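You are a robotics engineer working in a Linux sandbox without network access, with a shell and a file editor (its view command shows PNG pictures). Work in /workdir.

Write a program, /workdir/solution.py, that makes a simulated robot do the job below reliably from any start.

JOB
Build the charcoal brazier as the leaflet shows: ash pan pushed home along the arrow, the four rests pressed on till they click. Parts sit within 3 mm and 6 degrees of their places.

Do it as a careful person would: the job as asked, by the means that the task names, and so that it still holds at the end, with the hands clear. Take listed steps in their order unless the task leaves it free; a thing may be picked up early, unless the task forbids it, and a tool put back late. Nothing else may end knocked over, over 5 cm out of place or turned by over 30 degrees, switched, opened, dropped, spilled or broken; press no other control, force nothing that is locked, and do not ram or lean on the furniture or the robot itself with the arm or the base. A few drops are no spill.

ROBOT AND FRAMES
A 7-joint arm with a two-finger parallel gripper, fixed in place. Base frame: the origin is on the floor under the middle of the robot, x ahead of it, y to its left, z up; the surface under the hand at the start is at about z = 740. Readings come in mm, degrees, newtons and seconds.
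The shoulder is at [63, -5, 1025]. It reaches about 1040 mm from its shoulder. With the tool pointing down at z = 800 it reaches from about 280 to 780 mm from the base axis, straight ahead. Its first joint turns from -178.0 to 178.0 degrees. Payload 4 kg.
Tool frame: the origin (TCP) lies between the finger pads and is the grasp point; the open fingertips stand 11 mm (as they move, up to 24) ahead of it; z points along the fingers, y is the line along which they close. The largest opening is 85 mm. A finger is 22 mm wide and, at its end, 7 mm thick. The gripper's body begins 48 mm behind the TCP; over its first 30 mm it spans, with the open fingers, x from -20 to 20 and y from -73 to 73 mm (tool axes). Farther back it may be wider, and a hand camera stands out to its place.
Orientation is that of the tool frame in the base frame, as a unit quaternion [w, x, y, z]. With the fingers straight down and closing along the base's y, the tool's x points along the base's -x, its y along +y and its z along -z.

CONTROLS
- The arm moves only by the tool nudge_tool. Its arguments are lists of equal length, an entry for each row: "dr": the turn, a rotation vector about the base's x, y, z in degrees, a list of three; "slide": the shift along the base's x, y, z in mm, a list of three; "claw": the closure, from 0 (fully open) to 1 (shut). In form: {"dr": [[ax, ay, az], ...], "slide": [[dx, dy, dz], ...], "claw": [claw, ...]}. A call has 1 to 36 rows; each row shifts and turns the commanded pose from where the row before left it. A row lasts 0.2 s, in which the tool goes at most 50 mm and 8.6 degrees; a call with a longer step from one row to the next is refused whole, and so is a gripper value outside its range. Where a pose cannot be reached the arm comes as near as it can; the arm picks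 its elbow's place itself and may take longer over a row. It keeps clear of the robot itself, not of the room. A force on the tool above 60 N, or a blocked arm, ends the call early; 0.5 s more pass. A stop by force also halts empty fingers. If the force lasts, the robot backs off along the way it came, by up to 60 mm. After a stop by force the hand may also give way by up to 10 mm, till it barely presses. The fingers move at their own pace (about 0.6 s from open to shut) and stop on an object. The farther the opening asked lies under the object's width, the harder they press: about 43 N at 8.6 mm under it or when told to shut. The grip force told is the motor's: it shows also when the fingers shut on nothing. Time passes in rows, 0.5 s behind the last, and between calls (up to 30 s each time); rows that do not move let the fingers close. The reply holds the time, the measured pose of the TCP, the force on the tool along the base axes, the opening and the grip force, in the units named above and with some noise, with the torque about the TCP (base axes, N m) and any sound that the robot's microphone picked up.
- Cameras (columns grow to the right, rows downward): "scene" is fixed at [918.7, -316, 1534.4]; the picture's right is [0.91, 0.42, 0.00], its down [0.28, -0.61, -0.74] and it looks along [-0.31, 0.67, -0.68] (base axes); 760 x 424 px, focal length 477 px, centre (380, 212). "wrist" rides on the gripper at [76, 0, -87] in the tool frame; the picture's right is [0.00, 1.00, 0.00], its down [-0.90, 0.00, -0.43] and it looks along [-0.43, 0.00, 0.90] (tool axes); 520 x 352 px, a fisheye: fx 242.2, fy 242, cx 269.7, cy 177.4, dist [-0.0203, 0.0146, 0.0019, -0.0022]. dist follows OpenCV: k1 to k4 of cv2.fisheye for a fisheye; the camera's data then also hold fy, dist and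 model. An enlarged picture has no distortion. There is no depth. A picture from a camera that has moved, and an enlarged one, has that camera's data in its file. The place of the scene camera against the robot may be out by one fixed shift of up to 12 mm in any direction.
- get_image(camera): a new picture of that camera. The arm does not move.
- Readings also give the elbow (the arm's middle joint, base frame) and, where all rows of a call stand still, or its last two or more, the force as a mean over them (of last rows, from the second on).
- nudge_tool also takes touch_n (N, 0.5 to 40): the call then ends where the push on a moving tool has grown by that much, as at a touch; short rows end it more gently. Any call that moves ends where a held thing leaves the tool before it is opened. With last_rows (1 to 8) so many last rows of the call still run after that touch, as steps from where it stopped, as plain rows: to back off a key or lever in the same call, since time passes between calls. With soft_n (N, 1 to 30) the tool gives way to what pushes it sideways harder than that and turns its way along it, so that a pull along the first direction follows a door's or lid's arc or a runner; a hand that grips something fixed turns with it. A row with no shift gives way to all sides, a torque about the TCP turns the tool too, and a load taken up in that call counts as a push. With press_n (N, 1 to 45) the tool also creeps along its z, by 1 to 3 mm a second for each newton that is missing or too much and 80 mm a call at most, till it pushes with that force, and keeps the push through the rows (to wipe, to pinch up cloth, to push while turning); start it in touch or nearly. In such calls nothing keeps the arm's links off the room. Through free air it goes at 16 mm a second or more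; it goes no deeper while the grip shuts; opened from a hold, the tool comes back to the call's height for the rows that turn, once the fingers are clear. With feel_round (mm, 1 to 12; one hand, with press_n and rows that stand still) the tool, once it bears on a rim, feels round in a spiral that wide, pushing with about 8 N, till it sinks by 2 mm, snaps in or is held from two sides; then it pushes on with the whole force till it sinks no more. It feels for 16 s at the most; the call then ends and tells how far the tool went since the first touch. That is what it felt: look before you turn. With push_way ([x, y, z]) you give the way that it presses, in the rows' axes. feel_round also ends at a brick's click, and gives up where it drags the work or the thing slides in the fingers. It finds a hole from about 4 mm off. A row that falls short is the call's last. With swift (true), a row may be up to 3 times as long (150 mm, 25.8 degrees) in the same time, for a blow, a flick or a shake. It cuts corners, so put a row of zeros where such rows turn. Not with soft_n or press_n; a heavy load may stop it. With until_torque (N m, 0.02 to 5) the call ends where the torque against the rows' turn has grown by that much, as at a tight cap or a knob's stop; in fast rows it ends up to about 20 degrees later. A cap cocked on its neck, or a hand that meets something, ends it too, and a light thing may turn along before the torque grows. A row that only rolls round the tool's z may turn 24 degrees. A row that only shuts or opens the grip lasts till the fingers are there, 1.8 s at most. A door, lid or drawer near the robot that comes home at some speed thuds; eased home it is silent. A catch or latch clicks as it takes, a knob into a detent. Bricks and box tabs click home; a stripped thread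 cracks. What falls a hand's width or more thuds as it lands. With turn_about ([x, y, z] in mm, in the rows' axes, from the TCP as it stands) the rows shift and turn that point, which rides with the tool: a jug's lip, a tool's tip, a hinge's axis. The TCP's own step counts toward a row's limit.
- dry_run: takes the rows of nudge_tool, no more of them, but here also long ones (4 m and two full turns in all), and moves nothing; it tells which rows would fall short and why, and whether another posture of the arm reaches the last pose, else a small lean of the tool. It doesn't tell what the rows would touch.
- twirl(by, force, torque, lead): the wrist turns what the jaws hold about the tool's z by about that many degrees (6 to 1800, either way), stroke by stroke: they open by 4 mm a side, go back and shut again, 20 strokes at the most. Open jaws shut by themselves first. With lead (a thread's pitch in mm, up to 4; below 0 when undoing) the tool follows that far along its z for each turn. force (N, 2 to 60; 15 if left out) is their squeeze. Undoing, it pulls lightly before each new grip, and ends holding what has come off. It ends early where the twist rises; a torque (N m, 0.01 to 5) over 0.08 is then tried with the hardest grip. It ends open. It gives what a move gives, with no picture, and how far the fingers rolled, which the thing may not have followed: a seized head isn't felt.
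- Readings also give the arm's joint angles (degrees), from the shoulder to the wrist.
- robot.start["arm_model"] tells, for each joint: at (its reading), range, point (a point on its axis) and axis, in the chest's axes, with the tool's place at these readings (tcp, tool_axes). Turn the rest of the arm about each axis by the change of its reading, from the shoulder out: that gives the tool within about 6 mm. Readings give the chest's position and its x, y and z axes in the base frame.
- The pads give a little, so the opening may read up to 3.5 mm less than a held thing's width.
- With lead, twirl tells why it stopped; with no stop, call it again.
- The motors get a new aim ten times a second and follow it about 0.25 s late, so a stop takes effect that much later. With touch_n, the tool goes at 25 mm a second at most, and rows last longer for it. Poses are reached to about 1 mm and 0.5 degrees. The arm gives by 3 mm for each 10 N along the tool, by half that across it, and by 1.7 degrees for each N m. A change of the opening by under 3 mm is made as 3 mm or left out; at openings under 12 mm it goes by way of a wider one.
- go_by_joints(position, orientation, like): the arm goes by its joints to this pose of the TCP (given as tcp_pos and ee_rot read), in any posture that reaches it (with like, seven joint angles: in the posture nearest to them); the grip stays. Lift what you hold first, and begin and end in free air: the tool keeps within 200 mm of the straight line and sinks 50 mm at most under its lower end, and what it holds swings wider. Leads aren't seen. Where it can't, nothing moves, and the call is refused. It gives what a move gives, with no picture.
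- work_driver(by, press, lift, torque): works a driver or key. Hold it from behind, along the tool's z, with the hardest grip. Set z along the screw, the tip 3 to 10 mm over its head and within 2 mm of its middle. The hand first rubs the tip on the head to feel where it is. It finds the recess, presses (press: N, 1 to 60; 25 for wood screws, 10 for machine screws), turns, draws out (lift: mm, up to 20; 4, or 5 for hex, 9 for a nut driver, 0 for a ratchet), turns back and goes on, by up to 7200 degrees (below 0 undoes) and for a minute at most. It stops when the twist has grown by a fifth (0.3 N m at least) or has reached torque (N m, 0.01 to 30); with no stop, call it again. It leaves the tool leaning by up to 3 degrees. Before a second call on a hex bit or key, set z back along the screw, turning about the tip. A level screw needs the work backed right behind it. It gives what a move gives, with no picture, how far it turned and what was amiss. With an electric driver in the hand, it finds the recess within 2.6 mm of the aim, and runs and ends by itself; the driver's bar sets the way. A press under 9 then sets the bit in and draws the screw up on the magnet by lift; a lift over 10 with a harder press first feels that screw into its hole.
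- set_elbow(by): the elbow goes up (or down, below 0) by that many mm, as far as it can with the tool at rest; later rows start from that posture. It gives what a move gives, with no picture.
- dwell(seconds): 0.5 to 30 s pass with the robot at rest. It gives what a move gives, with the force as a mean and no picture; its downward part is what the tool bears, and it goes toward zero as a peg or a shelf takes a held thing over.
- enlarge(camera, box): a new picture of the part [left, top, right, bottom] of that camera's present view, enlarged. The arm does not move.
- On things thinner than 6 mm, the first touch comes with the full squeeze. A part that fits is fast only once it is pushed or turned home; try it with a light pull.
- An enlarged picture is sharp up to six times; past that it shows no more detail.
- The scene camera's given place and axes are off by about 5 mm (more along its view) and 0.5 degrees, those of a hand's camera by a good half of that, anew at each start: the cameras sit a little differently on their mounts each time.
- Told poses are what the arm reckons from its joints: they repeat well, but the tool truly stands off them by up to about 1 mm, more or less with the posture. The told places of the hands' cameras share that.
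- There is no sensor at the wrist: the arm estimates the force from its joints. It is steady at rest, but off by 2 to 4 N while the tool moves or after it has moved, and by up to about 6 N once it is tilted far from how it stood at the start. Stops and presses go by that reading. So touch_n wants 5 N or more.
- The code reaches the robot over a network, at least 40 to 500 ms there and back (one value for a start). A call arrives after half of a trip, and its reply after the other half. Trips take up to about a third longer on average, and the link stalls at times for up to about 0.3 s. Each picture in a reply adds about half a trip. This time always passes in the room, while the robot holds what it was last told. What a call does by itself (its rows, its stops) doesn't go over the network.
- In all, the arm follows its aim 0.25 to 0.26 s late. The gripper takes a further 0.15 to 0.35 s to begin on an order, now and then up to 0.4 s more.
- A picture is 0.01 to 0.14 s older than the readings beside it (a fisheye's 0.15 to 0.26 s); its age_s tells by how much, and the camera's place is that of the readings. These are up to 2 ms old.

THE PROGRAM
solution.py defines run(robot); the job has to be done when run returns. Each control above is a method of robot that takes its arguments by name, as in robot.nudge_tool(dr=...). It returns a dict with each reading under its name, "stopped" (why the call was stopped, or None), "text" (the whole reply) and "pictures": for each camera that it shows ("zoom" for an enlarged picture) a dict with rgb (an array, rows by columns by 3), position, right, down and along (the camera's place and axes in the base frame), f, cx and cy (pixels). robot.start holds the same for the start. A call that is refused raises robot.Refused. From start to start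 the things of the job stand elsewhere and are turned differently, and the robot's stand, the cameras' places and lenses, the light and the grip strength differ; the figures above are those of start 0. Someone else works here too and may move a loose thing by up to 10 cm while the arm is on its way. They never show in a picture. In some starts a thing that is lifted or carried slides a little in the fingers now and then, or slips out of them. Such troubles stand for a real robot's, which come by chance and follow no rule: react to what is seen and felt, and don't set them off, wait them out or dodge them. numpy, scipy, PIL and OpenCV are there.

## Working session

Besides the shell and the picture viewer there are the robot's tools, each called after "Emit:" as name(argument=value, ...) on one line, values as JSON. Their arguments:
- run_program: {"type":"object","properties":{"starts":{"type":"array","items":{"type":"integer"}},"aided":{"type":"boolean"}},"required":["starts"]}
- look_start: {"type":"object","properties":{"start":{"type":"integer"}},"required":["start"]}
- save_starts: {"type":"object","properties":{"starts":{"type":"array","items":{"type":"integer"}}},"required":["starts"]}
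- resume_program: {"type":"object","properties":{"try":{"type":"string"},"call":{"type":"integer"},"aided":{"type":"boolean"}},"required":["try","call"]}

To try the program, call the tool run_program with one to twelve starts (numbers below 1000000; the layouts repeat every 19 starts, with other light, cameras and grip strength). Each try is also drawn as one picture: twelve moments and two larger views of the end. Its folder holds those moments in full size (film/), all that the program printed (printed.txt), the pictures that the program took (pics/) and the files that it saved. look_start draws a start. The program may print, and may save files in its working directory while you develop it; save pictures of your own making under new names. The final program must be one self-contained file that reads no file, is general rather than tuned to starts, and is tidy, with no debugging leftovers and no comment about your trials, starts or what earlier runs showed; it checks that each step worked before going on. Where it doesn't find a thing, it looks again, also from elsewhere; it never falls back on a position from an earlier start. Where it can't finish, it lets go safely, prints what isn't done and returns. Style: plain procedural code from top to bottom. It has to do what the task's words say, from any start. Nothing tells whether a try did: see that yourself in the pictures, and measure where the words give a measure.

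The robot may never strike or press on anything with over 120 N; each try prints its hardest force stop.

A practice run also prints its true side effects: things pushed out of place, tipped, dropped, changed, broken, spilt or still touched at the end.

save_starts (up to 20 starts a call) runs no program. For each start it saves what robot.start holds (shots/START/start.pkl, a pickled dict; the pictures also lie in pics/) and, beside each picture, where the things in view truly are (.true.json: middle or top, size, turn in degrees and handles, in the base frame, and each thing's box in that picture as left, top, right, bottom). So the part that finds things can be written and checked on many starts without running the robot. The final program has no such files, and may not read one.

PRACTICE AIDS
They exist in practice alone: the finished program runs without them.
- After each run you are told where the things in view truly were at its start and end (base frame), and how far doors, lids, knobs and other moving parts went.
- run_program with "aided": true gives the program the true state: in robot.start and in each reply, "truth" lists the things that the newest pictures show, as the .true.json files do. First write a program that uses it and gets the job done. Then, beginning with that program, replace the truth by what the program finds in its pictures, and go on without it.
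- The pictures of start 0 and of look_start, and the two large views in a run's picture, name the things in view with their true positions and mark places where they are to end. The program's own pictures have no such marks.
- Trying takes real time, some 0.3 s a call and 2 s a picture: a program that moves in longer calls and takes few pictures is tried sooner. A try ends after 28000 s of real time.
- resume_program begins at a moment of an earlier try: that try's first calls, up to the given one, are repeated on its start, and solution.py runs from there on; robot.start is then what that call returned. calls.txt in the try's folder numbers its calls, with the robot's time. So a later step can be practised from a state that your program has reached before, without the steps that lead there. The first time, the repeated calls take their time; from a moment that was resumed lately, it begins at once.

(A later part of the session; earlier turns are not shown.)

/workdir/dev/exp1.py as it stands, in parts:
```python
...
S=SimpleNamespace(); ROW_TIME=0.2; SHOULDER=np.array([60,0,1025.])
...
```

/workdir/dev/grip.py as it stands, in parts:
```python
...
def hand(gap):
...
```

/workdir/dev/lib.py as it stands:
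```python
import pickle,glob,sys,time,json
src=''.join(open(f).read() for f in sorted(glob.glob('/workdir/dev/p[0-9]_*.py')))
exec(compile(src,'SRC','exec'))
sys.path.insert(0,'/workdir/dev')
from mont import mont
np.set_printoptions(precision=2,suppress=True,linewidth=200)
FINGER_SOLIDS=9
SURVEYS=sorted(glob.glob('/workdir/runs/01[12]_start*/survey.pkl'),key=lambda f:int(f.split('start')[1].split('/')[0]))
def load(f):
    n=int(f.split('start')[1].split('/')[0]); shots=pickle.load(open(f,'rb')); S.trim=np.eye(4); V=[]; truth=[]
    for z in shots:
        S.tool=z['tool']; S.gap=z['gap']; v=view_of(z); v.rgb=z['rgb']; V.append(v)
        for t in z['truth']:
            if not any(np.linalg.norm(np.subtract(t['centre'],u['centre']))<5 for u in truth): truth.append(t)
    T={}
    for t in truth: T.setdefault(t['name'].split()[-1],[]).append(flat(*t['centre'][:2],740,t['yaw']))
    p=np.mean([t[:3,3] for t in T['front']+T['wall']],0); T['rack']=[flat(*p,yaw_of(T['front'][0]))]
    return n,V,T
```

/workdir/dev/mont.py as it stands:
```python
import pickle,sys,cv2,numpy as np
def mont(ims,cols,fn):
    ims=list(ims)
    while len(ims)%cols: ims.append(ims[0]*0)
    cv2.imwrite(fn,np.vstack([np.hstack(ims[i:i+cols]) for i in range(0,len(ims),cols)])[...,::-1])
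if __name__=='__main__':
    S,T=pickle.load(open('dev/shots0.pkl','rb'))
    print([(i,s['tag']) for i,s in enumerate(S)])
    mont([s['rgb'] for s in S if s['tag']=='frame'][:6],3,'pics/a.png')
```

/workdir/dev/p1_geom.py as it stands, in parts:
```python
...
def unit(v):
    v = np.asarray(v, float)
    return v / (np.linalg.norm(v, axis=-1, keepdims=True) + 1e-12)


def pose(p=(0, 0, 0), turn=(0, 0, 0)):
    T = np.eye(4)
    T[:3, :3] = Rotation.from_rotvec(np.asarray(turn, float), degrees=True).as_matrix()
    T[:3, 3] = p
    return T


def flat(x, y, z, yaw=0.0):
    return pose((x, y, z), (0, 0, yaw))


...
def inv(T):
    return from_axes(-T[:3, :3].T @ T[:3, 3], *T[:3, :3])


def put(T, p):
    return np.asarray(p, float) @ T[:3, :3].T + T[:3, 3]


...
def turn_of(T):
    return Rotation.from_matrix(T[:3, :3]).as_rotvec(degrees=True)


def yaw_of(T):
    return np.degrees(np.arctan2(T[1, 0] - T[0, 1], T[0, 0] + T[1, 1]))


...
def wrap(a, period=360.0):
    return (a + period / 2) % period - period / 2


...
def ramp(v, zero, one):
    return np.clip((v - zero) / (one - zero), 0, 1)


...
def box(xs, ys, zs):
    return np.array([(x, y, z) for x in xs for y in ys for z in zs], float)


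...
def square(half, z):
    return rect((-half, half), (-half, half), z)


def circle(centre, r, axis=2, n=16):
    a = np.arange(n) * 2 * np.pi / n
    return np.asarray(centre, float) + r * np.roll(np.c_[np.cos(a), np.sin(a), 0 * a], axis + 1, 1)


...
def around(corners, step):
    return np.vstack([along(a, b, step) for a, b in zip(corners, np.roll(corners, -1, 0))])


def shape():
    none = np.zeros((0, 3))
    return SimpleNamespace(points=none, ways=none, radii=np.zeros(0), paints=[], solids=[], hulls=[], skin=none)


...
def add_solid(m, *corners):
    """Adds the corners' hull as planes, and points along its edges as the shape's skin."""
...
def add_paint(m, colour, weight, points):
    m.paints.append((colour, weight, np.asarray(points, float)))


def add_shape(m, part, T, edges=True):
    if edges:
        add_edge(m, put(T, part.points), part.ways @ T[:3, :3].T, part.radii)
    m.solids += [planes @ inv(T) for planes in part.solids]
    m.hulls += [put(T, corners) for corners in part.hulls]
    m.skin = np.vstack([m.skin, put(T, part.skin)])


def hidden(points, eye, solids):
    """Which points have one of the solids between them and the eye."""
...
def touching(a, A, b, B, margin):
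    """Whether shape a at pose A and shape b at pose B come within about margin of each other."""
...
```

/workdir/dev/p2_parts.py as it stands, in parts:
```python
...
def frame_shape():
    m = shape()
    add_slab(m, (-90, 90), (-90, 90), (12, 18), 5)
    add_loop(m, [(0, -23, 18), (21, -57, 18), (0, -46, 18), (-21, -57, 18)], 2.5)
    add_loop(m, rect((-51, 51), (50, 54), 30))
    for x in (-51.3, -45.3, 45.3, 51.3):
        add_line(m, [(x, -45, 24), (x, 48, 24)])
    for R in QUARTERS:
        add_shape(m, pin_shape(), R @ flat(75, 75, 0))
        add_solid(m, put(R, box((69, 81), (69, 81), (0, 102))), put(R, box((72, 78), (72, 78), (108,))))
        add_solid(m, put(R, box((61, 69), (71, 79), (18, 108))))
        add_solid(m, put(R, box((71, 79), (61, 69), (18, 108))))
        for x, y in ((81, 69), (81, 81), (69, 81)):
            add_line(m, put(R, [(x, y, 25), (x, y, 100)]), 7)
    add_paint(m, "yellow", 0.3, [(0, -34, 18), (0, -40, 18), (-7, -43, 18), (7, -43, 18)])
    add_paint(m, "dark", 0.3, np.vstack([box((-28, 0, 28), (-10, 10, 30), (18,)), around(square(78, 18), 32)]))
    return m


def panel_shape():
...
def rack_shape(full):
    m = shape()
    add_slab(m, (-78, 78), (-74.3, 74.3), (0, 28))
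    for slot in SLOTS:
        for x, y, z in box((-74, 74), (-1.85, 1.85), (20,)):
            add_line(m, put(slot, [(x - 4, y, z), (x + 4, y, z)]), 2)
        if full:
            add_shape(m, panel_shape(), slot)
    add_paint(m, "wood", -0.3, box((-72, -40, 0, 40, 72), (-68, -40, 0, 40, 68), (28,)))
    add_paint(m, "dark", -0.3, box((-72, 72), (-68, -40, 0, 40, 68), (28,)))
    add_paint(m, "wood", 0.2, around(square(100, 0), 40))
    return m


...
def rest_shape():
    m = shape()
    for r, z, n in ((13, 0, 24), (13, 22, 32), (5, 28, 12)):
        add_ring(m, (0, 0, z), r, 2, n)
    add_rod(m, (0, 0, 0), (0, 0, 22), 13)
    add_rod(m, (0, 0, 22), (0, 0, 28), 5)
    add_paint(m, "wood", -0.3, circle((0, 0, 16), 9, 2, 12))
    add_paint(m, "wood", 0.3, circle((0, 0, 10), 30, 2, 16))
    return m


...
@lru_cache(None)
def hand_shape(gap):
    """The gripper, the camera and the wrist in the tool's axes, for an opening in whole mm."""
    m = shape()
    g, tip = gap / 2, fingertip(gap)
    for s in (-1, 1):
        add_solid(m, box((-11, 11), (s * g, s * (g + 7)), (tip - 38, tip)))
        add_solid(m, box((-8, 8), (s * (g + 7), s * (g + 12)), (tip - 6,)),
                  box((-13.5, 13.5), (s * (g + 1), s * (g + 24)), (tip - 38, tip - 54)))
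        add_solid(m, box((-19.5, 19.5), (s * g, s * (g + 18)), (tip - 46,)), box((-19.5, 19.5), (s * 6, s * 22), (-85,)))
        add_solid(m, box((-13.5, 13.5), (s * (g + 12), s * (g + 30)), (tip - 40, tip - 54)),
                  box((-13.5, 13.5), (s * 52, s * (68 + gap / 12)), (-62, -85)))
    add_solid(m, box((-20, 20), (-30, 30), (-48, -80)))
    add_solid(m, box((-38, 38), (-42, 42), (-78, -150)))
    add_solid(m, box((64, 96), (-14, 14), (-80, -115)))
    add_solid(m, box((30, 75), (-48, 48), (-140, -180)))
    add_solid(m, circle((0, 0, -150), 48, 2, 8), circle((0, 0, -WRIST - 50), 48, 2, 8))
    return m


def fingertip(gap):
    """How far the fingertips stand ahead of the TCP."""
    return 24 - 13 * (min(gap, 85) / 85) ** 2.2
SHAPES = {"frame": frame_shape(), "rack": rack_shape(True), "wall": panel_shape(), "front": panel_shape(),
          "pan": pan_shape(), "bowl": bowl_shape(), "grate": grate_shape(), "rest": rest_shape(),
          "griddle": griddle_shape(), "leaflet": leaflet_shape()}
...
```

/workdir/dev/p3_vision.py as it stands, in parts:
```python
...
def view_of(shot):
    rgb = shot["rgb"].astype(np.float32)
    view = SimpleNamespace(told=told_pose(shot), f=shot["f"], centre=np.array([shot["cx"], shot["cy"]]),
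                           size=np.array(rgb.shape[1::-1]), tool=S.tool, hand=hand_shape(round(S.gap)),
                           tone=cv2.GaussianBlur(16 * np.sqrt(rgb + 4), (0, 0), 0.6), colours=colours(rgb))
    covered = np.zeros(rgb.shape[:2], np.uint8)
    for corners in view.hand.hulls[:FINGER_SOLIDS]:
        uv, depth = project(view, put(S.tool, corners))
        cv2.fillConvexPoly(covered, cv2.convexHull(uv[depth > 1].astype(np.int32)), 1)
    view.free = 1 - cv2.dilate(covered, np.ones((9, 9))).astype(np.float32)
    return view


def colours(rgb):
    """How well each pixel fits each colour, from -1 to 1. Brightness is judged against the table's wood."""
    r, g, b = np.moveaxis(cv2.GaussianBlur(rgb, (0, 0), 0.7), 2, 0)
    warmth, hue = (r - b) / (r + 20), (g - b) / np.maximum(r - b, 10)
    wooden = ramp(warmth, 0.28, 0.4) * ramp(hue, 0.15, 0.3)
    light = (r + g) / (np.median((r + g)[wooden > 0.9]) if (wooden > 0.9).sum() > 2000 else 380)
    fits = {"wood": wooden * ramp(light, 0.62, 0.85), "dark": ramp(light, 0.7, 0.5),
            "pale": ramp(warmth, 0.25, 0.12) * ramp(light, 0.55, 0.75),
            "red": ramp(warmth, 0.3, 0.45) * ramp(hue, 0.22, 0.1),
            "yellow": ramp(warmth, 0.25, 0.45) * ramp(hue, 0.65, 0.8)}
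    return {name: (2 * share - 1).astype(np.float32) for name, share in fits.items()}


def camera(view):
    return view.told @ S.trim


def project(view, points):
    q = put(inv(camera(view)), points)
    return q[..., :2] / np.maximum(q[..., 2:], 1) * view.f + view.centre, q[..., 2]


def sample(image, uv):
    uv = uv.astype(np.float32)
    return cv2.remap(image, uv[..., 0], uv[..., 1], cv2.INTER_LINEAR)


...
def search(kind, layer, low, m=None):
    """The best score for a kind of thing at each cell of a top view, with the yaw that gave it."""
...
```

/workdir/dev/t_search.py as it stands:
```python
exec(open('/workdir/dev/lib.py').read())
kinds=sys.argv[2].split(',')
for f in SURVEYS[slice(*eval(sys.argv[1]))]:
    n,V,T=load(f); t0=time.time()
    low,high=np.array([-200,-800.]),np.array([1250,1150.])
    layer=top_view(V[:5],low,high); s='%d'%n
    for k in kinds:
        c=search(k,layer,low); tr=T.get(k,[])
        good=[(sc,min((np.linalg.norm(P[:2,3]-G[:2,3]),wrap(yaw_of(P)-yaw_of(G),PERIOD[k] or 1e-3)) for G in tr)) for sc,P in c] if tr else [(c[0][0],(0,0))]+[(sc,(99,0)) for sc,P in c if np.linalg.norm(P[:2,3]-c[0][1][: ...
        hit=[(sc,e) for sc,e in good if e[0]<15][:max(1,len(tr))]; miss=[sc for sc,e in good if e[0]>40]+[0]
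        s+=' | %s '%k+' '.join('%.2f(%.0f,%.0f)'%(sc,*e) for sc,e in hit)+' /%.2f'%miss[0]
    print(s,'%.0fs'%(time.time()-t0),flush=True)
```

View /workdir/pics/a.png

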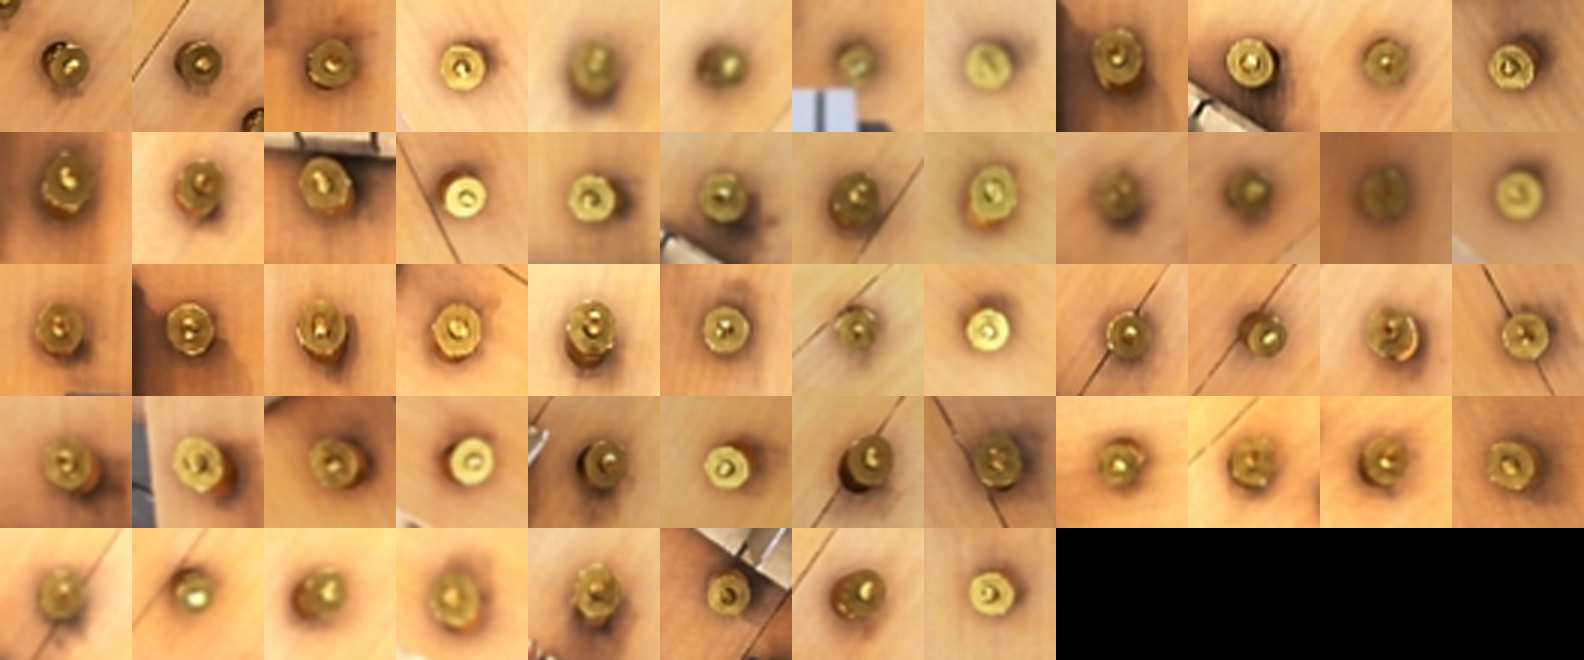

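```bash
cd /workdir; export OMP_NUM_THREADS=1 OPENBLAS_NUM_THREADS=1; python3 - <<'E'
s=open('dev/p3_vision.py').read()
a=s.index('def colours'); b=s.index('def camera')
s=s[:a]+'''def colours(rgb):
    """How well each pixel fits each colour, from -1 to 1. Light and hue are judged against the table's wood."""
    r, g, b = np.moveaxis(cv2.GaussianBlur(rgb, (0, 0), 0.7), 2, 0)
    warmth, hue = (r - b) / (r + 20), (g - b) / np.maximum(r - b, 10)
    wooden = ramp(warmth, 0.28, 0.4) * ramp(hue, 0.15, 0.3)
    table = wooden > 0.9
    light = (r + g) / (np.median((r + g)[table]) if table.sum() > 2000 else 380)
    nearby = cv2.blur(wooden * hue, (91, 91)) + 0.005
    nearby /= cv2.blur(wooden, (91, 91)) + 0.01
    fits = {"wood": wooden * ramp(light, 0.5, 0.75), "dark": ramp(light, 0.7, 0.5),
            "pale": ramp(warmth, 0.25, 0.12) * ramp(light, 0.55, 0.75),
            "red": ramp(warmth, 0.3, 0.45) * ramp(hue, 0.22, 0.1),
            "yellow": ramp(warmth, 0.25, 0.4) * ramp(hue - nearby, 0.02, 0.16)}
    return {name: (2 * share - 1).astype(np.float32) for name, share in fits.items()}


'''+s[b:]
open('dev/p3_vision.py','w').write(s)
s=open('dev/p2_parts.py').read()
s=s.replace('''    add_paint(m, "wood", -0.3, circle((0, 0, 16), 9, 2, 12))
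    add_paint(m, "wood", 0.3, circle((0, 0, 10), 30, 2, 16))
''','''    add_paint(m, "yellow", 0.5, circle((0, 0, 22), 8, 2, 12))
    add_paint(m, "yellow", -0.3, circle((0, 0, 22), 19, 2, 16))
    add_paint(m, "wood", 0.2, circle((0, 0, 0), 32, 2, 16))
''')
s=s.replace('''            add_shape(m, panel_shape(), slot)
''','''            add_shape(m, panel_shape(), slot @ pose(turn=(-1.3 * np.sign(slot[1, 3]), 0, 0)))
''')
open('dev/p2_parts.py','w').write(s)
s=open('dev/t_search.py').read()
s=s.replace("miss=[sc for sc,e in good if e[0]>40]+[0]","miss=[(sc,e[0]) for sc,e in good if e[0]>25]+[(0,0)]").replace("' /%.2f'%miss[0]","' /%.2f@%.0f'%miss[0]")
open('dev/t_search.py','w').write(s)
E
(python3 dev/t_search.py "(0,7)" frame,rack,rest,leaflet > /tmp/a.txt &  python3 dev/t_search.py "(7,14)" frame,rack,rest,leaflet > /tmp/b.txt; wait); cat /tmp/a.txt /tmp/b.txt
```

```text
19 | frame 1.22(2,1) /0.57@60 | rack 1.03(3,1) /0.88@939 | rest 0.79(3,-0) 0.75(3,0) 0.69(2,-0) 0.63(2,-0) /0.52@153 | leaflet 1.14(1,1) /0.94@69 9s
20 | frame 1.23(1,-0) /0.56@66 | rack 1.23(3,1) /0.86@42 | rest 1.12(3,0) 0.96(2,-0) 0.78(4,-0) 0.55(2,0) /0.62@219 | leaflet 1.35(3,-0) /0.96@90 9s
21 | frame 1.23(2,1) /0.58@59 | rack 1.10(2,1) /0.84@943 | rest 1.09(3,0) 1.07(3,-0) 1.05(2,0) 0.75(1,-0) /0.65@232 | leaflet 1.36(7,1) /0.99@85 9s
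22 | frame 1.25(5,-2) /0.51@52 | rack 1.06(4,1) /0.90@967 | rest 1.23(1,-0) 1.06(5,0) 0.90(2,0) 0.40(8,-0) /0.66@196 | leaflet 1.37(8,0) /0.97@66 9s
23 | frame 1.25(2,1) /0.61@62 | rack 1.18(1,1) /0.87@40 | rest 1.22(1,0) 1.12(1,0) 1.08(1,-0) 0.58(2,0) /0.61@216 | leaflet 1.26(6,-1) /0.95@57 8s
24 | frame 1.19(3,1) /0.55@60 | rack 0.96(0,-2) /0.80@959 | rest 1.49(1,0) 0.95(5,-0) 0.85(2,0) 0.84(3,0) /0.61@172 | leaflet 1.37(1,1) /0.97@126 8s
26 | frame 1.23(6,1) /0.55@51 | rack 0.90(4,1) /0.74@430 | rest 0.87(8,-0) 0.83(1,0) 0.77(4,-0) 0.58(6,-0) /0.54@253 | leaflet 1.40(4,0) /1.04@89 8s
28 | frame 1.22(2,2) /0.54@63 | rack 1.14(3,-2) /0.71@541 | rest 1.54(2,-0) 1.30(1,0) 0.47(5,-0) 0.41(4,0) /0.54@214 | leaflet 1.48(1,0) /1.00@59 11s
29 | frame 1.27(5,3) /0.56@56 | rack 0.97(4,1) /0.89@953 | rest 0.97(7,-0) 0.86(8,-0) 0.80(4,-0) 0.60(9,-0) /0.55@250 | leaflet 1.29(0,0) /1.05@99 10s
30 | frame 1.24(5,-1) /0.57@61 | rack 1.00(4,1) /0.72@46 | rest 1.51(5,0) 1.17(4,-0) 1.05(2,-0) 0.94(4,0) /0.67@196 | leaflet 0.85(0,0) /0.81@99 9s
31 | frame 1.21(6,1) /0.59@60 | rack 1.11(5,1) /0.83@1044 | rest 1.26(4,-0) 1.09(4,0) 0.63(4,0) 0.54(4,-0) /0.65@304 | leaflet 1.22(7,-1) /0.95@85 10s
32 | frame 1.19(1,2) /0.54@59 | rack 0.84(3,-2) /0.84@974 | rest 1.02(3,-0) 0.61(6,-0) 0.41(4,0) 0.35(7,-0) /0.58@188 | leaflet 1.28(2,-1) /0.97@148 9s
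33 | frame 1.23(4,1) /0.52@57 | rack 1.03(3,1) /0.86@964 | rest 0.85(4,0) 0.61(5,0) 0.38(11,0) 0.30(8,-0) /0.60@253 | leaflet 1.39(0,0) /0.96@99 9s
34 | frame 1.25(4,-1) /0.56@52 | rack 1.10(2,1) /0.83@1034 | rest 1.13(3,-0) 1.09(2,0) 0.62(4,-0) 0.60(5,0) /0.66@148 | leaflet 1.42(3,-0) /0.97@88 8s
```

```bash
cd /workdir; export OMP_NUM_THREADS=1 OPENBLAS_NUM_THREADS=1; cat > dev/t_rests.py <<'E'
exec(open('/workdir/dev/lib.py').read())
ims=[]
for f in SURVEYS[3::2]:
    n,V,T=load(f)
    for G in T['rest']:
        p=put(G,(0,0,22)); v=min((v for v in V[:5] if sample(v.free,project(v,p[None,None])[0])[0,0]>.9),key=lambda v:np.linalg.norm(camera(v)[:3,3]-p))
        uv=project(v,p)[0]; im=cv2.getRectSubPix(v.rgb,(44,44),tuple(uv)); r,g,b=np.moveaxis(cv2.GaussianBlur(im.astype(np.float32),(0,0),.7),2,0)
        hue=(g-b)/np.maximum(r-b,10); y=cv2.getRectSubPix(v.colours['yellow'],(44,44),tuple(uv)); w=cv2.getRectSubPix(v.colours['wood'],(44,44),tuple(uv))
        gr=lambda a:np.repeat(np.clip(a*255,0,255).astype(np.uint8)[...,None],3,2)
        ims.append(cv2.resize(np.hstack([im,gr((hue-.3)/.7),gr(y/2+.5),gr(w/2+.5)]),None,fx=2.5,fy=2.5,interpolation=cv2.INTER_CUBIC))
mont(ims,4,'pics/a.png')
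E
python3 dev/t_rests.py
```

```text
(no output)
```

View /workdir/pics/a.png

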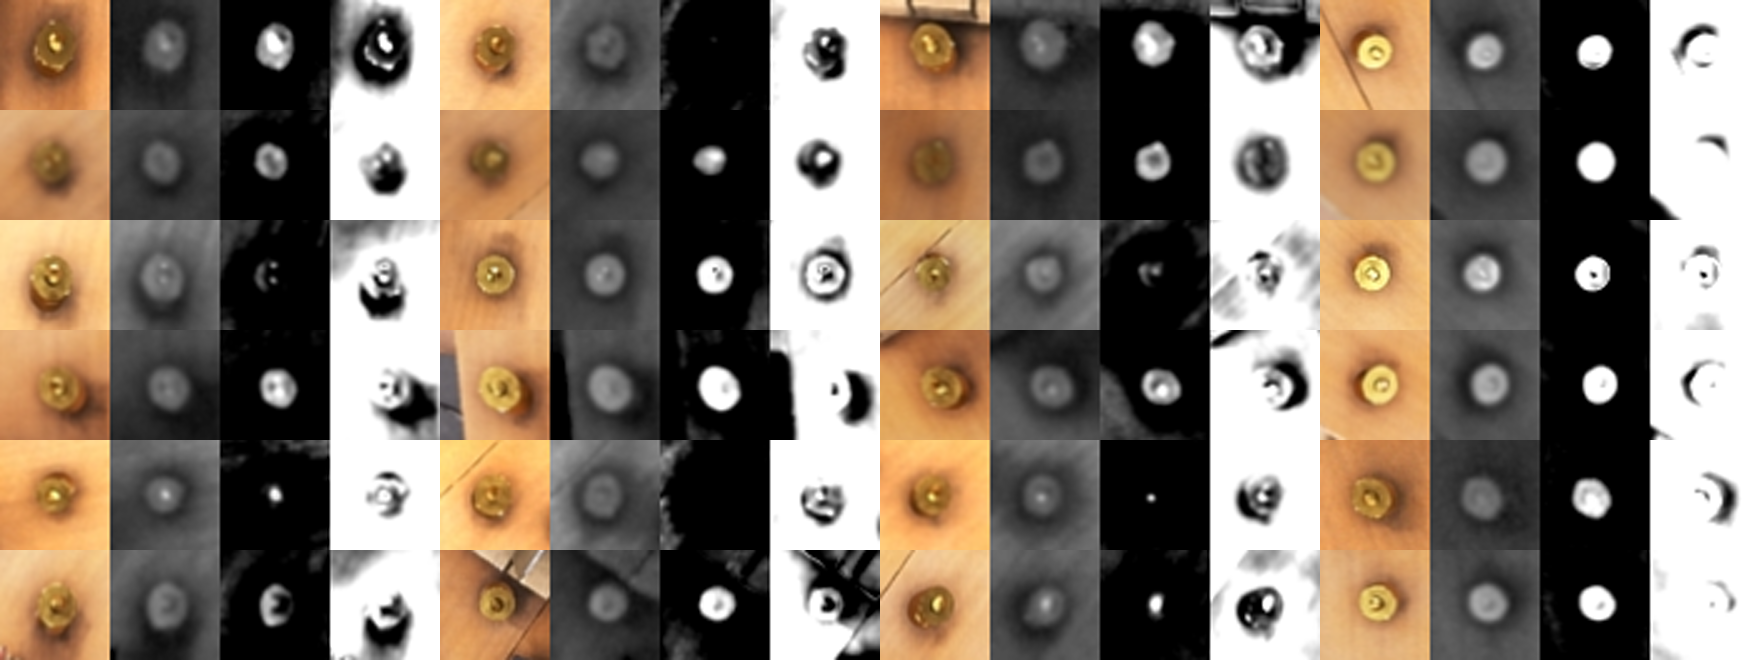

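```bash
cd /workdir; export OMP_NUM_THREADS=1 OPENBLAS_NUM_THREADS=1; python3 - <<'E'
s=open('dev/p3_vision.py').read()
s=s.replace('''    nearby = cv2.blur(wooden * hue, (91, 91)) + 0.005
    nearby /= cv2.blur(wooden, (91, 91)) + 0.01
''','').replace('''"yellow": ramp(warmth, 0.25, 0.4) * ramp(hue - nearby, 0.02, 0.16)}''','''"yellow": 0.5 + ramp(warmth, 0.15, 0.35) * (ramp(hue, 0.25, 0.85) - 0.5)}''').replace("Light and hue are judged","Brightness is judged")
open('dev/p3_vision.py','w').write(s)
s=open('dev/p2_parts.py').read()
s=s.replace('''    add_paint(m, "yellow", 0.5, circle((0, 0, 22), 8, 2, 12))
    add_paint(m, "yellow", -0.3, circle((0, 0, 22), 19, 2, 16))
    add_paint(m, "wood", 0.2, circle((0, 0, 0), 32, 2, 16))
''','''    add_paint(m, "yellow", 1.5, circle((0, 0, 22), 7, 2, 12))
    add_paint(m, "yellow", -1.5, circle((0, 0, 22), 18, 2, 16))
    add_paint(m, "wood", 0.3, circle((0, 0, 0), 32, 2, 16))
''')
s=s.replace('''    add_paint(m, "wood", 0.2, around(square(100, 0), 40))
''','''    add_paint(m, "wood", 0.3, around(square(100, 0), 40))
    add_paint(m, "red", 0.4, box((-50, -20, 20, 50), (-62, 62), (78,)))
''')
s=s.replace('add_paint(m, "yellow", 0.3, [(0, -34','add_paint(m, "yellow", 0.5, [(0, -34')
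open('dev/p2_parts.py','w').write(s)
s=open('dev/t_search.py').read()
s=s.replace("c=search(k,layer,low); tr","c=search(k,layer,low)\n        if k=='rest': c=[(sc,P) for sc,P in c if not any(touching(SHAPES[k],P,SHAPES[o],T[o][0],0) for o in ('frame','rack','pan','bowl','grate','griddle'))]\n        tr")
open('dev/t_search.py','w').write(s)
E
(python3 dev/t_search.py "(0,7)" frame,rack,rest,pan,grate > /tmp/a.txt &  python3 dev/t_search.py "(7,14)" frame,rack,rest,pan,grate > /tmp/b.txt; wait); cat /tmp/a.txt /tmp/b.txt
```

```text
19 | frame 1.42(2,1) /0.77@60 | rack 0.77(4,1) /0.49@945 | rest 1.49(3,0) 1.48(3,-0) 1.34(2,-0) 1.33(2,-0) /0.56@403 | pan 1.30(9,-7) /0.95@518 | grate 1.25(2,-6) /0.56@290 9s
20 | frame 1.43(1,-0) /0.76@66 | rack 0.96(1,1) /0.52@42 | rest 1.68(3,-0) 1.63(2,-0) 1.63(3,0) 1.53(3,0) /0.75@188 | pan 1.50(1,2) /1.04@841 | grate 1.11(2,4) /0.58@152 9s
21 | frame 1.32(2,1) /0.66@61 | rack 0.88(3,1) /0.49@943 | rest 1.75(2,0) 1.74(2,0) 1.57(2,-0) 1.44(1,-0) /0.57@179 | pan 1.44(2,2) /1.20@31 | grate 1.21(2,5) /0.61@602 9s
22 | frame 1.44(5,-2) /0.69@64 | rack 0.77(3,1) /0.49@953 | rest 2.32(1,-0) 1.57(5,0) 1.41(2,0) 1.18(4,-0) /0.80@182 | pan 1.37(5,-1) /1.20@25 | grate 1.20(3,1) /0.53@261 9s
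23 | frame 1.45(2,1) /0.81@62 | rack 0.90(1,1) /0.45@671 | rest 1.90(2,0) 1.85(1,0) 1.55(2,-0) 1.45(4,0) /0.54@829 | pan 1.55(6,3) /1.43@25 | grate 1.02(1,1) /0.56@423 9s
24 | frame 1.31(1,1) /0.68@59 | rack 0.71(3,-2) /0.48@695 | rest 2.16(1,0) 1.49(5,-0) 1.32(1,0) 1.23(2,0) /0.62@437 | pan 1.34(5,0) /1.25@29 | grate 1.08(3,1) /0.50@418 9s
26 | frame 1.39(4,1) /0.71@51 | rack 0.58(6,1) /0.43@938 | rest 1.74(8,-0) 1.42(6,-0) 1.40(4,0) 1.19(6,-0) /0.68@338 | pan 1.33(3,1) /0.96@312 | grate 1.30(1,-3) /0.73@282 9s
28 | frame 1.39(2,2) /0.69@63 | rack 0.94(2,-2) /0.47@751 | rest 2.68(2,-0) 1.75(1,0) 1.33(5,-0) 1.31(3,0) /0.68@653 | pan 1.40(4,-2) /1.43@26 | grate 1.22(1,3) /0.65@492 10s
29 | frame 1.46(5,3) /0.75@51 | rack 0.65(4,1) /0.49@951 | rest 1.57(4,-0) 1.55(7,-0) 1.36(6,-0) 1.33(7,-0) /0.53@250 | pan 1.33(9,7) /0.94@203 | grate 1.27(6,4) /0.52@438 8s
30 | frame 1.44(5,-1) /0.77@61 | rack 0.75(3,1) /0.57@606 | rest 2.38(2,0) 1.69(4,-0) 1.56(3,-0) 1.49(4,0) /0.65@460 | pan 1.30(3,1) /1.34@29 | grate 1.20(5,-1) /0.66@544 9s
31 | frame 1.41(6,1) /0.79@60 | rack 0.90(2,1) /0.47@47 | rest 1.86(4,-0) 1.70(4,0) 1.42(4,-0) 1.34(4,0) /0.82@341 | pan 1.41(5,2) /0.95@629 | grate 1.23(6,-1) /0.60@491 8s
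32 | frame 1.34(1,2) /0.69@62 | rack 0.60(3,-2) /0.42@953 | rest 1.68(3,-0) 1.56(4,-0) 1.24(3,0) 1.17(3,-0) /0.69@203 | pan 1.49(2,1) /1.43@26 | grate 1.22(3,4) /0.56@413 9s
33 | frame 1.44(4,1) /0.74@54 | rack 0.71(3,1) /0.44@658 | rest 1.97(4,0) 1.56(8,0) 1.43(8,0) 1.28(5,-0) /0.71@250 | pan 1.43(3,-1) /1.42@27 | grate 1.21(6,0) /0.51@408 7s
34 | frame 1.45(4,-1) /0.75@55 | rack 0.79(2,1) /0.52@784 | rest 1.77(3,-0) 1.46(4,0) 1.42(2,0) 1.35(4,-0) /0.75@302 | pan 1.34(6,-1) /1.03@649 | grate 1.22(3,-4) /0.56@658 7s
```

```bash
cd /workdir; export OMP_NUM_THREADS=1 OPENBLAS_NUM_THREADS=1; cat >> dev/p3_vision.py <<'E'
# ---------------------------------------------------------------- fitting a shape's edges to pictures

def edge_profiles(m, T, view, blinds, width):
    """For each visible edge point: its place, how its picture shifts as it moves, and the edges across it."""
    eye = camera(view)[:3, 3]
    ways = m.ways @ T[:3, :3].T
    points = put(T, m.points)
    points += m.radii[:, None] * unit(np.cross(ways, points - eye))
    uv, depth = project(view, points)
    keep = (depth > 15) & (uv > 4).all(1) & (uv < view.size - 5).all(1)
    keep &= np.linalg.norm(np.cross(ways, unit(points - eye)), axis=1) > 0.15
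    for other, B in [(m, T), (view.hand, view.tool), *blinds]:
        keep[keep] = ~hidden(put(inv(B), points[keep]), put(inv(B), eye), other.solids)
    points, ways, uv = points[keep], ways[keep], uv[keep]
    offsets = np.arange(-width - 1, width + 1.1, 0.5)
    if not keep.any():
        return points, points, np.zeros((0, len(offsets) - 4))
    tangent = unit(project(view, points + 0.1 * ways)[0] - uv)
    normal = tangent[:, ::-1] * (-1, 1)
    pull = np.column_stack([((project(view, points + 0.1 * d)[0] - uv) * normal).sum(1) * 10 for d in np.eye(3)])
    across = uv[:, None] + offsets[:, None] * normal[:, None]
    tone = sum(cv2.remap(view.tone, *np.moveaxis(across + k * tangent[:, None], 2, 0).astype(np.float32),
                         cv2.INTER_LINEAR, borderMode=cv2.BORDER_REPLICATE) for k in (-1.5, 0, 1.5)) / 3
    return points, pull, np.linalg.norm(tone[:, 3:-1] - tone[:, 1:-3], axis=2)


def levers(points, pull, A):
    """How far edge points shift in their picture for shifts along, and turns about, the axes of A."""
    return np.hstack([pull @ A[:3, :3], np.radians(np.cross(points - A[:3, 3], pull) @ A[:3, :3])])


def best_overlay(J, profiles, spread):
    """The change of pose that lays most edge points on edges, by a narrowing random search."""
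    random = np.random.default_rng(0)
    strength = (profiles / (profiles + 15)).astype(np.float32)
    strength -= cv2.blur(strength, (15, 1))
    count, middle = len(J), (profiles.shape[1] - 1) / 2
    mean, cover = np.zeros(len(spread)), np.diag(spread ** 2)
    for blur in (3, 2.5, 2, 1.5, 1, 1, 0.7):
        tries = random.multivariate_normal(mean, cover, 1200)
        cells = np.clip(np.rint(2 * tries @ J.T + middle), 0, 2 * middle).astype(int)
        score = cv2.GaussianBlur(strength, (13, 1), blur)[np.arange(count), cells].mean(1)
        elite = tries[np.argsort(-score + 0.002 * ((tries / spread) ** 2).sum(1))[:30]]
        mean, cover = elite[:8].mean(0), 1.5 * np.cov(elite.T) + np.diag((0.01 * spread) ** 2)
    return mean


def nearest_edges(profiles):
    """Offset of the sharpest edge near the middle of each profile, and how much it counts."""
    offsets = (np.arange(profiles.shape[1]) - (profiles.shape[1] - 1) / 2) / 2
    a, b, c = profiles[:, :-2], profiles[:, 1:-1], profiles[:, 2:]
    peak = (b > a) & (b >= c) & (b > 3.5)
    k = np.argmax(peak * np.minimum(b, 30) * np.exp(-0.25 * offsets[1:-1] ** 2), axis=1)
    a, b, c, peak = (v[np.arange(len(k)), k] for v in (a, b, c, peak))
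    return offsets[k + 1] + peak * 0.25 * (a - c) / np.minimum(a - 2 * b + c, -1e-6), peak * np.minimum(b / 15, 1)


def fit(m, T, views, spread, axes=None, blinds=(), trim=None):
    """The pose near T at which a shape's edges lie on those of the pictures, and the share of them that do.

    spread tells how far the pose may be off along and about the axes of a pose (its own, if none is given).
    With a spread for trim, the camera's place on the hand is corrected too.
    """
    axes = T if axes is None else axes
    spread = np.maximum(np.r_[spread, np.zeros(6) if trim is None else trim], 1e-3)
    total = np.zeros(12)
    for width in (20, 3, 3, 3):
        seen = [edge_profiles(m, T, view, blinds, width) for view in views]
        J = np.vstack([np.hstack([levers(points, pull, axes), -levers(points, pull, camera(view))])
                       for view, (points, pull, _) in zip(views, seen)])
        profiles = np.vstack([profile for _, _, profile in seen])
        if len(J) < 8:
            return T, 0.0
        if width > 3:
            step = best_overlay(J[::1 + len(J) // 500], profiles[::1 + len(J) // 500], spread)
        else:
            offsets, weights = nearest_edges(profiles)
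            step = np.zeros(12)
            for _ in range(5):
                trust = weights / (1 + (offsets - J @ step) ** 2 / 1.5) ** 2 * min(1, 150 / len(J))
                step = np.linalg.solve(J.T @ (J * trust[:, None]) + np.diag(spread ** -2),
                                       J.T @ (trust * offsets) - total / spread ** 2)
        total += step
        T = axes @ pose(step[:3], step[3:6]) @ inv(axes) @ T
        if trim is not None:
            S.trim = S.trim @ pose(step[6:9], step[9:])
    return T, float(np.mean(weights * (abs(offsets - J @ step) < 1.0)))


E
cat >> dev/lib.py <<'E'
def draw(m,T,v,blinds=(),im=None):
    im=v.rgb.copy() if im is None else im
    P,pull,prof=edge_profiles(m,T,v,blinds,3)
    if len(P):
        o,w=nearest_edges(prof)
        for q,oo,ww in zip(project(v,P)[0],o,w): cv2.circle(im,tuple((q*16).astype(int)),12,(0,255,0) if ww>.3 and abs(oo)<1 else (255,0,255),-1,cv2.LINE_AA,4)
    return im
def err(P,G,k): 
    D=inv(G)@P; return np.r_[P[:3,3]-G[:3,3],wrap(yaw_of(D),PERIOD[k] or 1e-3)]
E
cat > dev/t_cal.py <<'E'
exec(open('/workdir/dev/lib.py').read())
ims=[]; out={}
for f in SURVEYS:
    n,V,T=load(f); t0=time.time(); G=T['frame'][0]; m=SHAPES['frame']
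    P=G@flat(2,-2,0,2)
    P,q0=fit(m,P,V[5:],(3,3,0,0,0,2),trim=(3,3,3,.3,.3,.3))
    P,q=fit(m,P,V[5:],(1,1,0,0,0,.5),trim=(1,1,1,.2,.2,.2))
    s=''
    for v in V[5:]:
        Q,qq=fit(m,P,[v],(2,2,0,0,0,1)); s+=' %s %.2f'%(err(Q,P,'frame')[[0,1,3]],qq)
    print(n,'%.2f %.2f'%(q0,q),err(P,G,'frame')[[0,1,3]],S.trim[:3,3],turn_of(S.trim),s,'%.1fs'%(time.time()-t0))
    ims.append(draw(m,P,V[5+n%3])); out[n]=S.trim
mont(ims[:6],3,'pics/a.png'); pickle.dump(out,open('dev/trims.pkl','wb'))
E
python3 dev/t_cal.py
```

```text
19 0.00 0.00 [-2.81 -0.3   2.  ] [0. 0. 0.] [0. 0. 0.]  [0. 0. 0.] 0.00 [0. 0. 0.] 0.00 [0. 0. 0.] 0.00 0.1s
20 0.00 0.00 [2.83 0.05 2.  ] [0. 0. 0.] [0. 0. 0.]  [0. 0. 0.] 0.00 [0. 0. 0.] 0.00 [0. 0. 0.] 0.00 0.1s
21 0.00 0.00 [ 2.6  -1.11  2.  ] [0. 0. 0.] [0. 0. 0.]  [0. 0. 0.] 0.00 [0. 0. 0.] 0.00 [0. 0. 0.] 0.00 0.1s
22 0.00 0.00 [-0.83 -2.7   2.  ] [0. 0. 0.] [0. 0. 0.]  [0. 0. 0.] 0.00 [0. 0. 0.] 0.00 [0. 0. 0.] 0.00 0.1s
23 0.00 0.00 [2.82 0.2  2.  ] [0. 0. 0.] [0. 0. 0.]  [0. 0. 0.] 0.00 [0. 0. 0.] 0.00 [0. 0. 0.] 0.00 0.1s
24 0.00 0.00 [-2.34 -1.58  2.  ] [0. 0. 0.] [0. 0. 0.]  [0. 0. 0.] 0.00 [0. 0. 0.] 0.00 [0. 0. 0.] 0.00 0.1s
26 0.00 0.00 [0.2  2.82 2.  ] [0. 0. 0.] [0. 0. 0.]  [0. 0. 0.] 0.00 [0. 0. 0.] 0.00 [0. 0. 0.] 0.00 0.1s
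28 0.00 0.00 [-1.58 -2.34  2.  ] [0. 0. 0.] [0. 0. 0.]  [0. 0. 0.] 0.00 [0. 0. 0.] 0.00 [0. 0. 0.] 0.00 0.1s
29 0.00 0.00 [-2.79  0.44  2.  ] [0. 0. 0.] [0. 0. 0.]  [0. 0. 0.] 0.00 [0. 0. 0.] 0.00 [0. 0. 0.] 0.00 0.1s
30 0.00 0.00 [0.1  2.83 2.  ] [0. 0. 0.] [0. 0. 0.]  [0. 0. 0.] 0.00 [0. 0. 0.] 0.00 [0. 0. 0.] 0.00 0.1s
31 0.00 0.00 [1.28 2.52 2.  ] [0. 0. 0.] [0. 0. 0.]  [0. 0. 0.] 0.00 [0. 0. 0.] 0.00 [0. 0. 0.] 0.00 0.1s
32 0.00 0.00 [-1.2  -2.56  2.  ] [0. 0. 0.] [0. 0. 0.]  [0. 0. 0.] 0.00 [0. 0. 0.] 0.00 [0. 0. 0.] 0.00 0.1s
33 0.00 0.00 [-2.83 -0.1   2.  ] [0. 0. 0.] [0. 0. 0.]  [0. 0. 0.] 0.00 [0. 0. 0.] 0.00 [0. 0. 0.] 0.00 0.1s
34 0.00 0.00 [ 0.49 -2.79  2.  ] [0. 0. 0.] [0. 0. 0.]  [0. 0. 0.] 0.00 [0. 0. 0.] 0.00 [0. 0. 0.] 0.00 0.1s
```

View /workdir/pics/a.png

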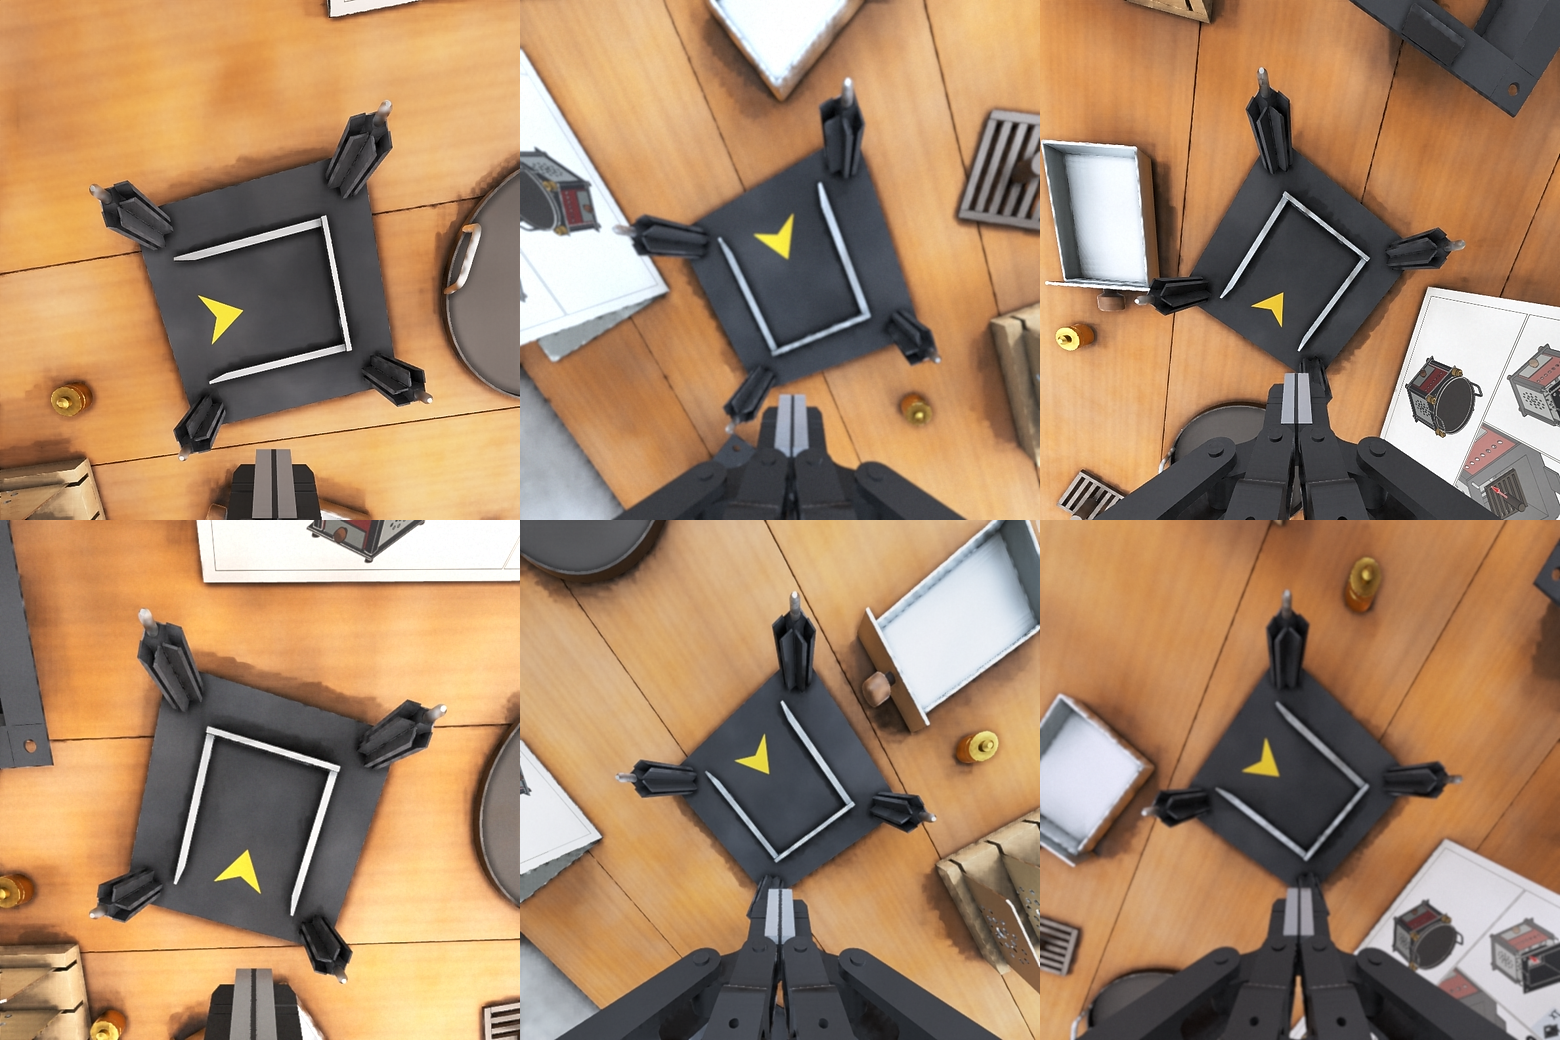

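```bash
cd /workdir; export OMP_NUM_THREADS=1 OPENBLAS_NUM_THREADS=1; python3 - <<'E'
s=open('dev/p2_parts.py').read()
s=s.replace('''def hand_shape(gap):
    """The gripper, the camera and the wrist in the tool's axes, for an opening in whole mm."""
''','''def finger_shape(gap):
    """The fingers and their links in the tool's axes, for an opening in whole mm."""
''').replace('''    add_solid(m, box((-20, 20), (-30, 30), (-48, -80)))
''','''    add_solid(m, box((-20, 20), (-30, 30), (-48, -80)))
    return m


@lru_cache(None)
def hand_shape(gap):
    """The fingers with the gripper's body, the camera and the wrist."""
    m = shape()
    add_shape(m, finger_shape(gap), np.eye(4))
''')
open('dev/p2_parts.py','w').write(s)
s=open('dev/p3_vision.py').read()
s=s.replace("hand=hand_shape(round(S.gap))","hand=finger_shape(round(S.gap))").replace("view.hand.hulls[:FINGER_SOLIDS]","view.hand.hulls")
open('dev/p3_vision.py','w').write(s)
E
python3 dev/t_cal.py
```

```text
19 0.95 0.95 [-1.75  0.97 -0.3 ] [-1.42  1.3  -2.85] [ 0.24  0.01 -0.03]  [ 0.02 -0.01 -0.03] 0.96 [-0.02  0.03 -0.  ] 0.95 [-0.03 -0.03  0.07] 0.94 0.6s
20 0.85 0.85 [-0.35  1.31 -0.31] [ 1.34 -0.5  -3.56] [-0.04  0.04 -0.05]  [-0.11 -0.03 -0.02] 0.87 [ 0.03 -0.03 -0.01] 0.86 [-0.01  0.09  0.03] 0.84 0.5s
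21 0.96 0.96 [-1.13 -0.52  0.07] [ 0.15 -1.54  1.08] [-0.34  0.06 -0.05]  [ 0.02 -0.14  0.01] 0.96 [ 0.04  0.05 -0.  ] 0.96 [-0.1   0.04 -0.01] 0.95 0.5s
22 0.95 0.95 [-1.72  1.41 -0.09] [0.3  0.17 4.16] [ 0.05  0.04 -0.2 ]  [0.06 0.06 0.01] 0.95 [-0.05  0.01 -0.  ] 0.95 [ 0.01 -0.04  0.01] 0.95 0.5s
23 0.95 0.95 [ 2.24 -0.9   0.08] [ 0.79  2.46 -1.93] [ 0.05  0.01 -0.  ]  [-0.02  0.09 -0.02] 0.95 [-0.05 -0.03  0.02] 0.95 [ 0.17 -0.07 -0.03] 0.96 0.5s
24 0.80 0.80 [-1.7  -1.95  0.16] [ 0.49  1.2  -2.82] [-0.28 -0.16 -0.06]  [-0.11  0.   -0.03] 0.81 [ 0.02 -0.04  0.02] 0.81 [ 0.06  0.04 -0.02] 0.80 0.5s
26 0.97 0.97 [-1.36  0.05  0.01] [ 2.89 -0.74  1.4 ] [ 0.14 -0.05 -0.06]  [0.09 0.09 0.  ] 0.97 [-0.15  0.03  0.02] 0.94 [ 0.03 -0.18  0.  ] 0.98 0.5s
28 0.95 0.95 [0.09 1.13 0.55] [-0.62  1.03 -3.31] [0.1  0.21 0.01]  [0.04 0.15 0.04] 0.96 [-0.2  -0.08 -0.03] 0.94 [ 0.29 -0.12  0.02] 0.97 0.5s
29 0.96 0.96 [ 1.85  0.09 -0.21] [-3.62 -2.36  4.1 ] [ 0.03  0.02 -0.03]  [ 0.11 -0.2  -0.03] 0.97 [ 0.02  0.06 -0.  ] 0.95 [-0.16  0.01  0.  ] 0.96 0.5s
30 0.95 0.95 [ 1.42 -1.37 -0.07] [-0.51 -1.25 -1.81] [-0.21 -0.16 -0.1 ]  [ 0.02 -0.09 -0.01] 0.95 [0.11 0.15 0.05] 0.94 [-0.23 -0.04  0.01] 0.96 0.5s
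31 0.96 0.96 [0.78 0.94 0.48] [-1.41 -1.74  3.22] [ 0.13 -0.21 -0.11]  [ 0.12 -0.05 -0.05] 0.97 [-0.06  0.17  0.03] 0.97 [-0.12 -0.11  0.02] 0.96 0.5s
32 0.96 0.96 [-0.72  0.29  0.46] [-0.54 -1.46  1.8 ] [0.06 0.22 0.02]  [-0.04  0.03 -0.04] 0.96 [-0.01 -0.03  0.01] 0.95 [0.07 0.02 0.04] 0.97 0.5s
33 0.93 0.93 [-1.17 -0.76  0.56] [-1.43  0.   -1.92] [0.21 0.38 0.07]  [ 0.07  0.06 -0.03] 0.95 [-0.04  0.01  0.01] 0.93 [ 0.04 -0.1  -0.  ] 0.94 0.5s
34 0.95 0.95 [ 1.03  1.7  -0.42] [-0.25 -0.26 -2.08] [-0.11 -0.02 -0.05]  [-0.08 -0.02 -0.03] 0.94 [ 0.01 -0.02  0.  ] 0.95 [0.03 0.07 0.01] 0.96 0.5s
```

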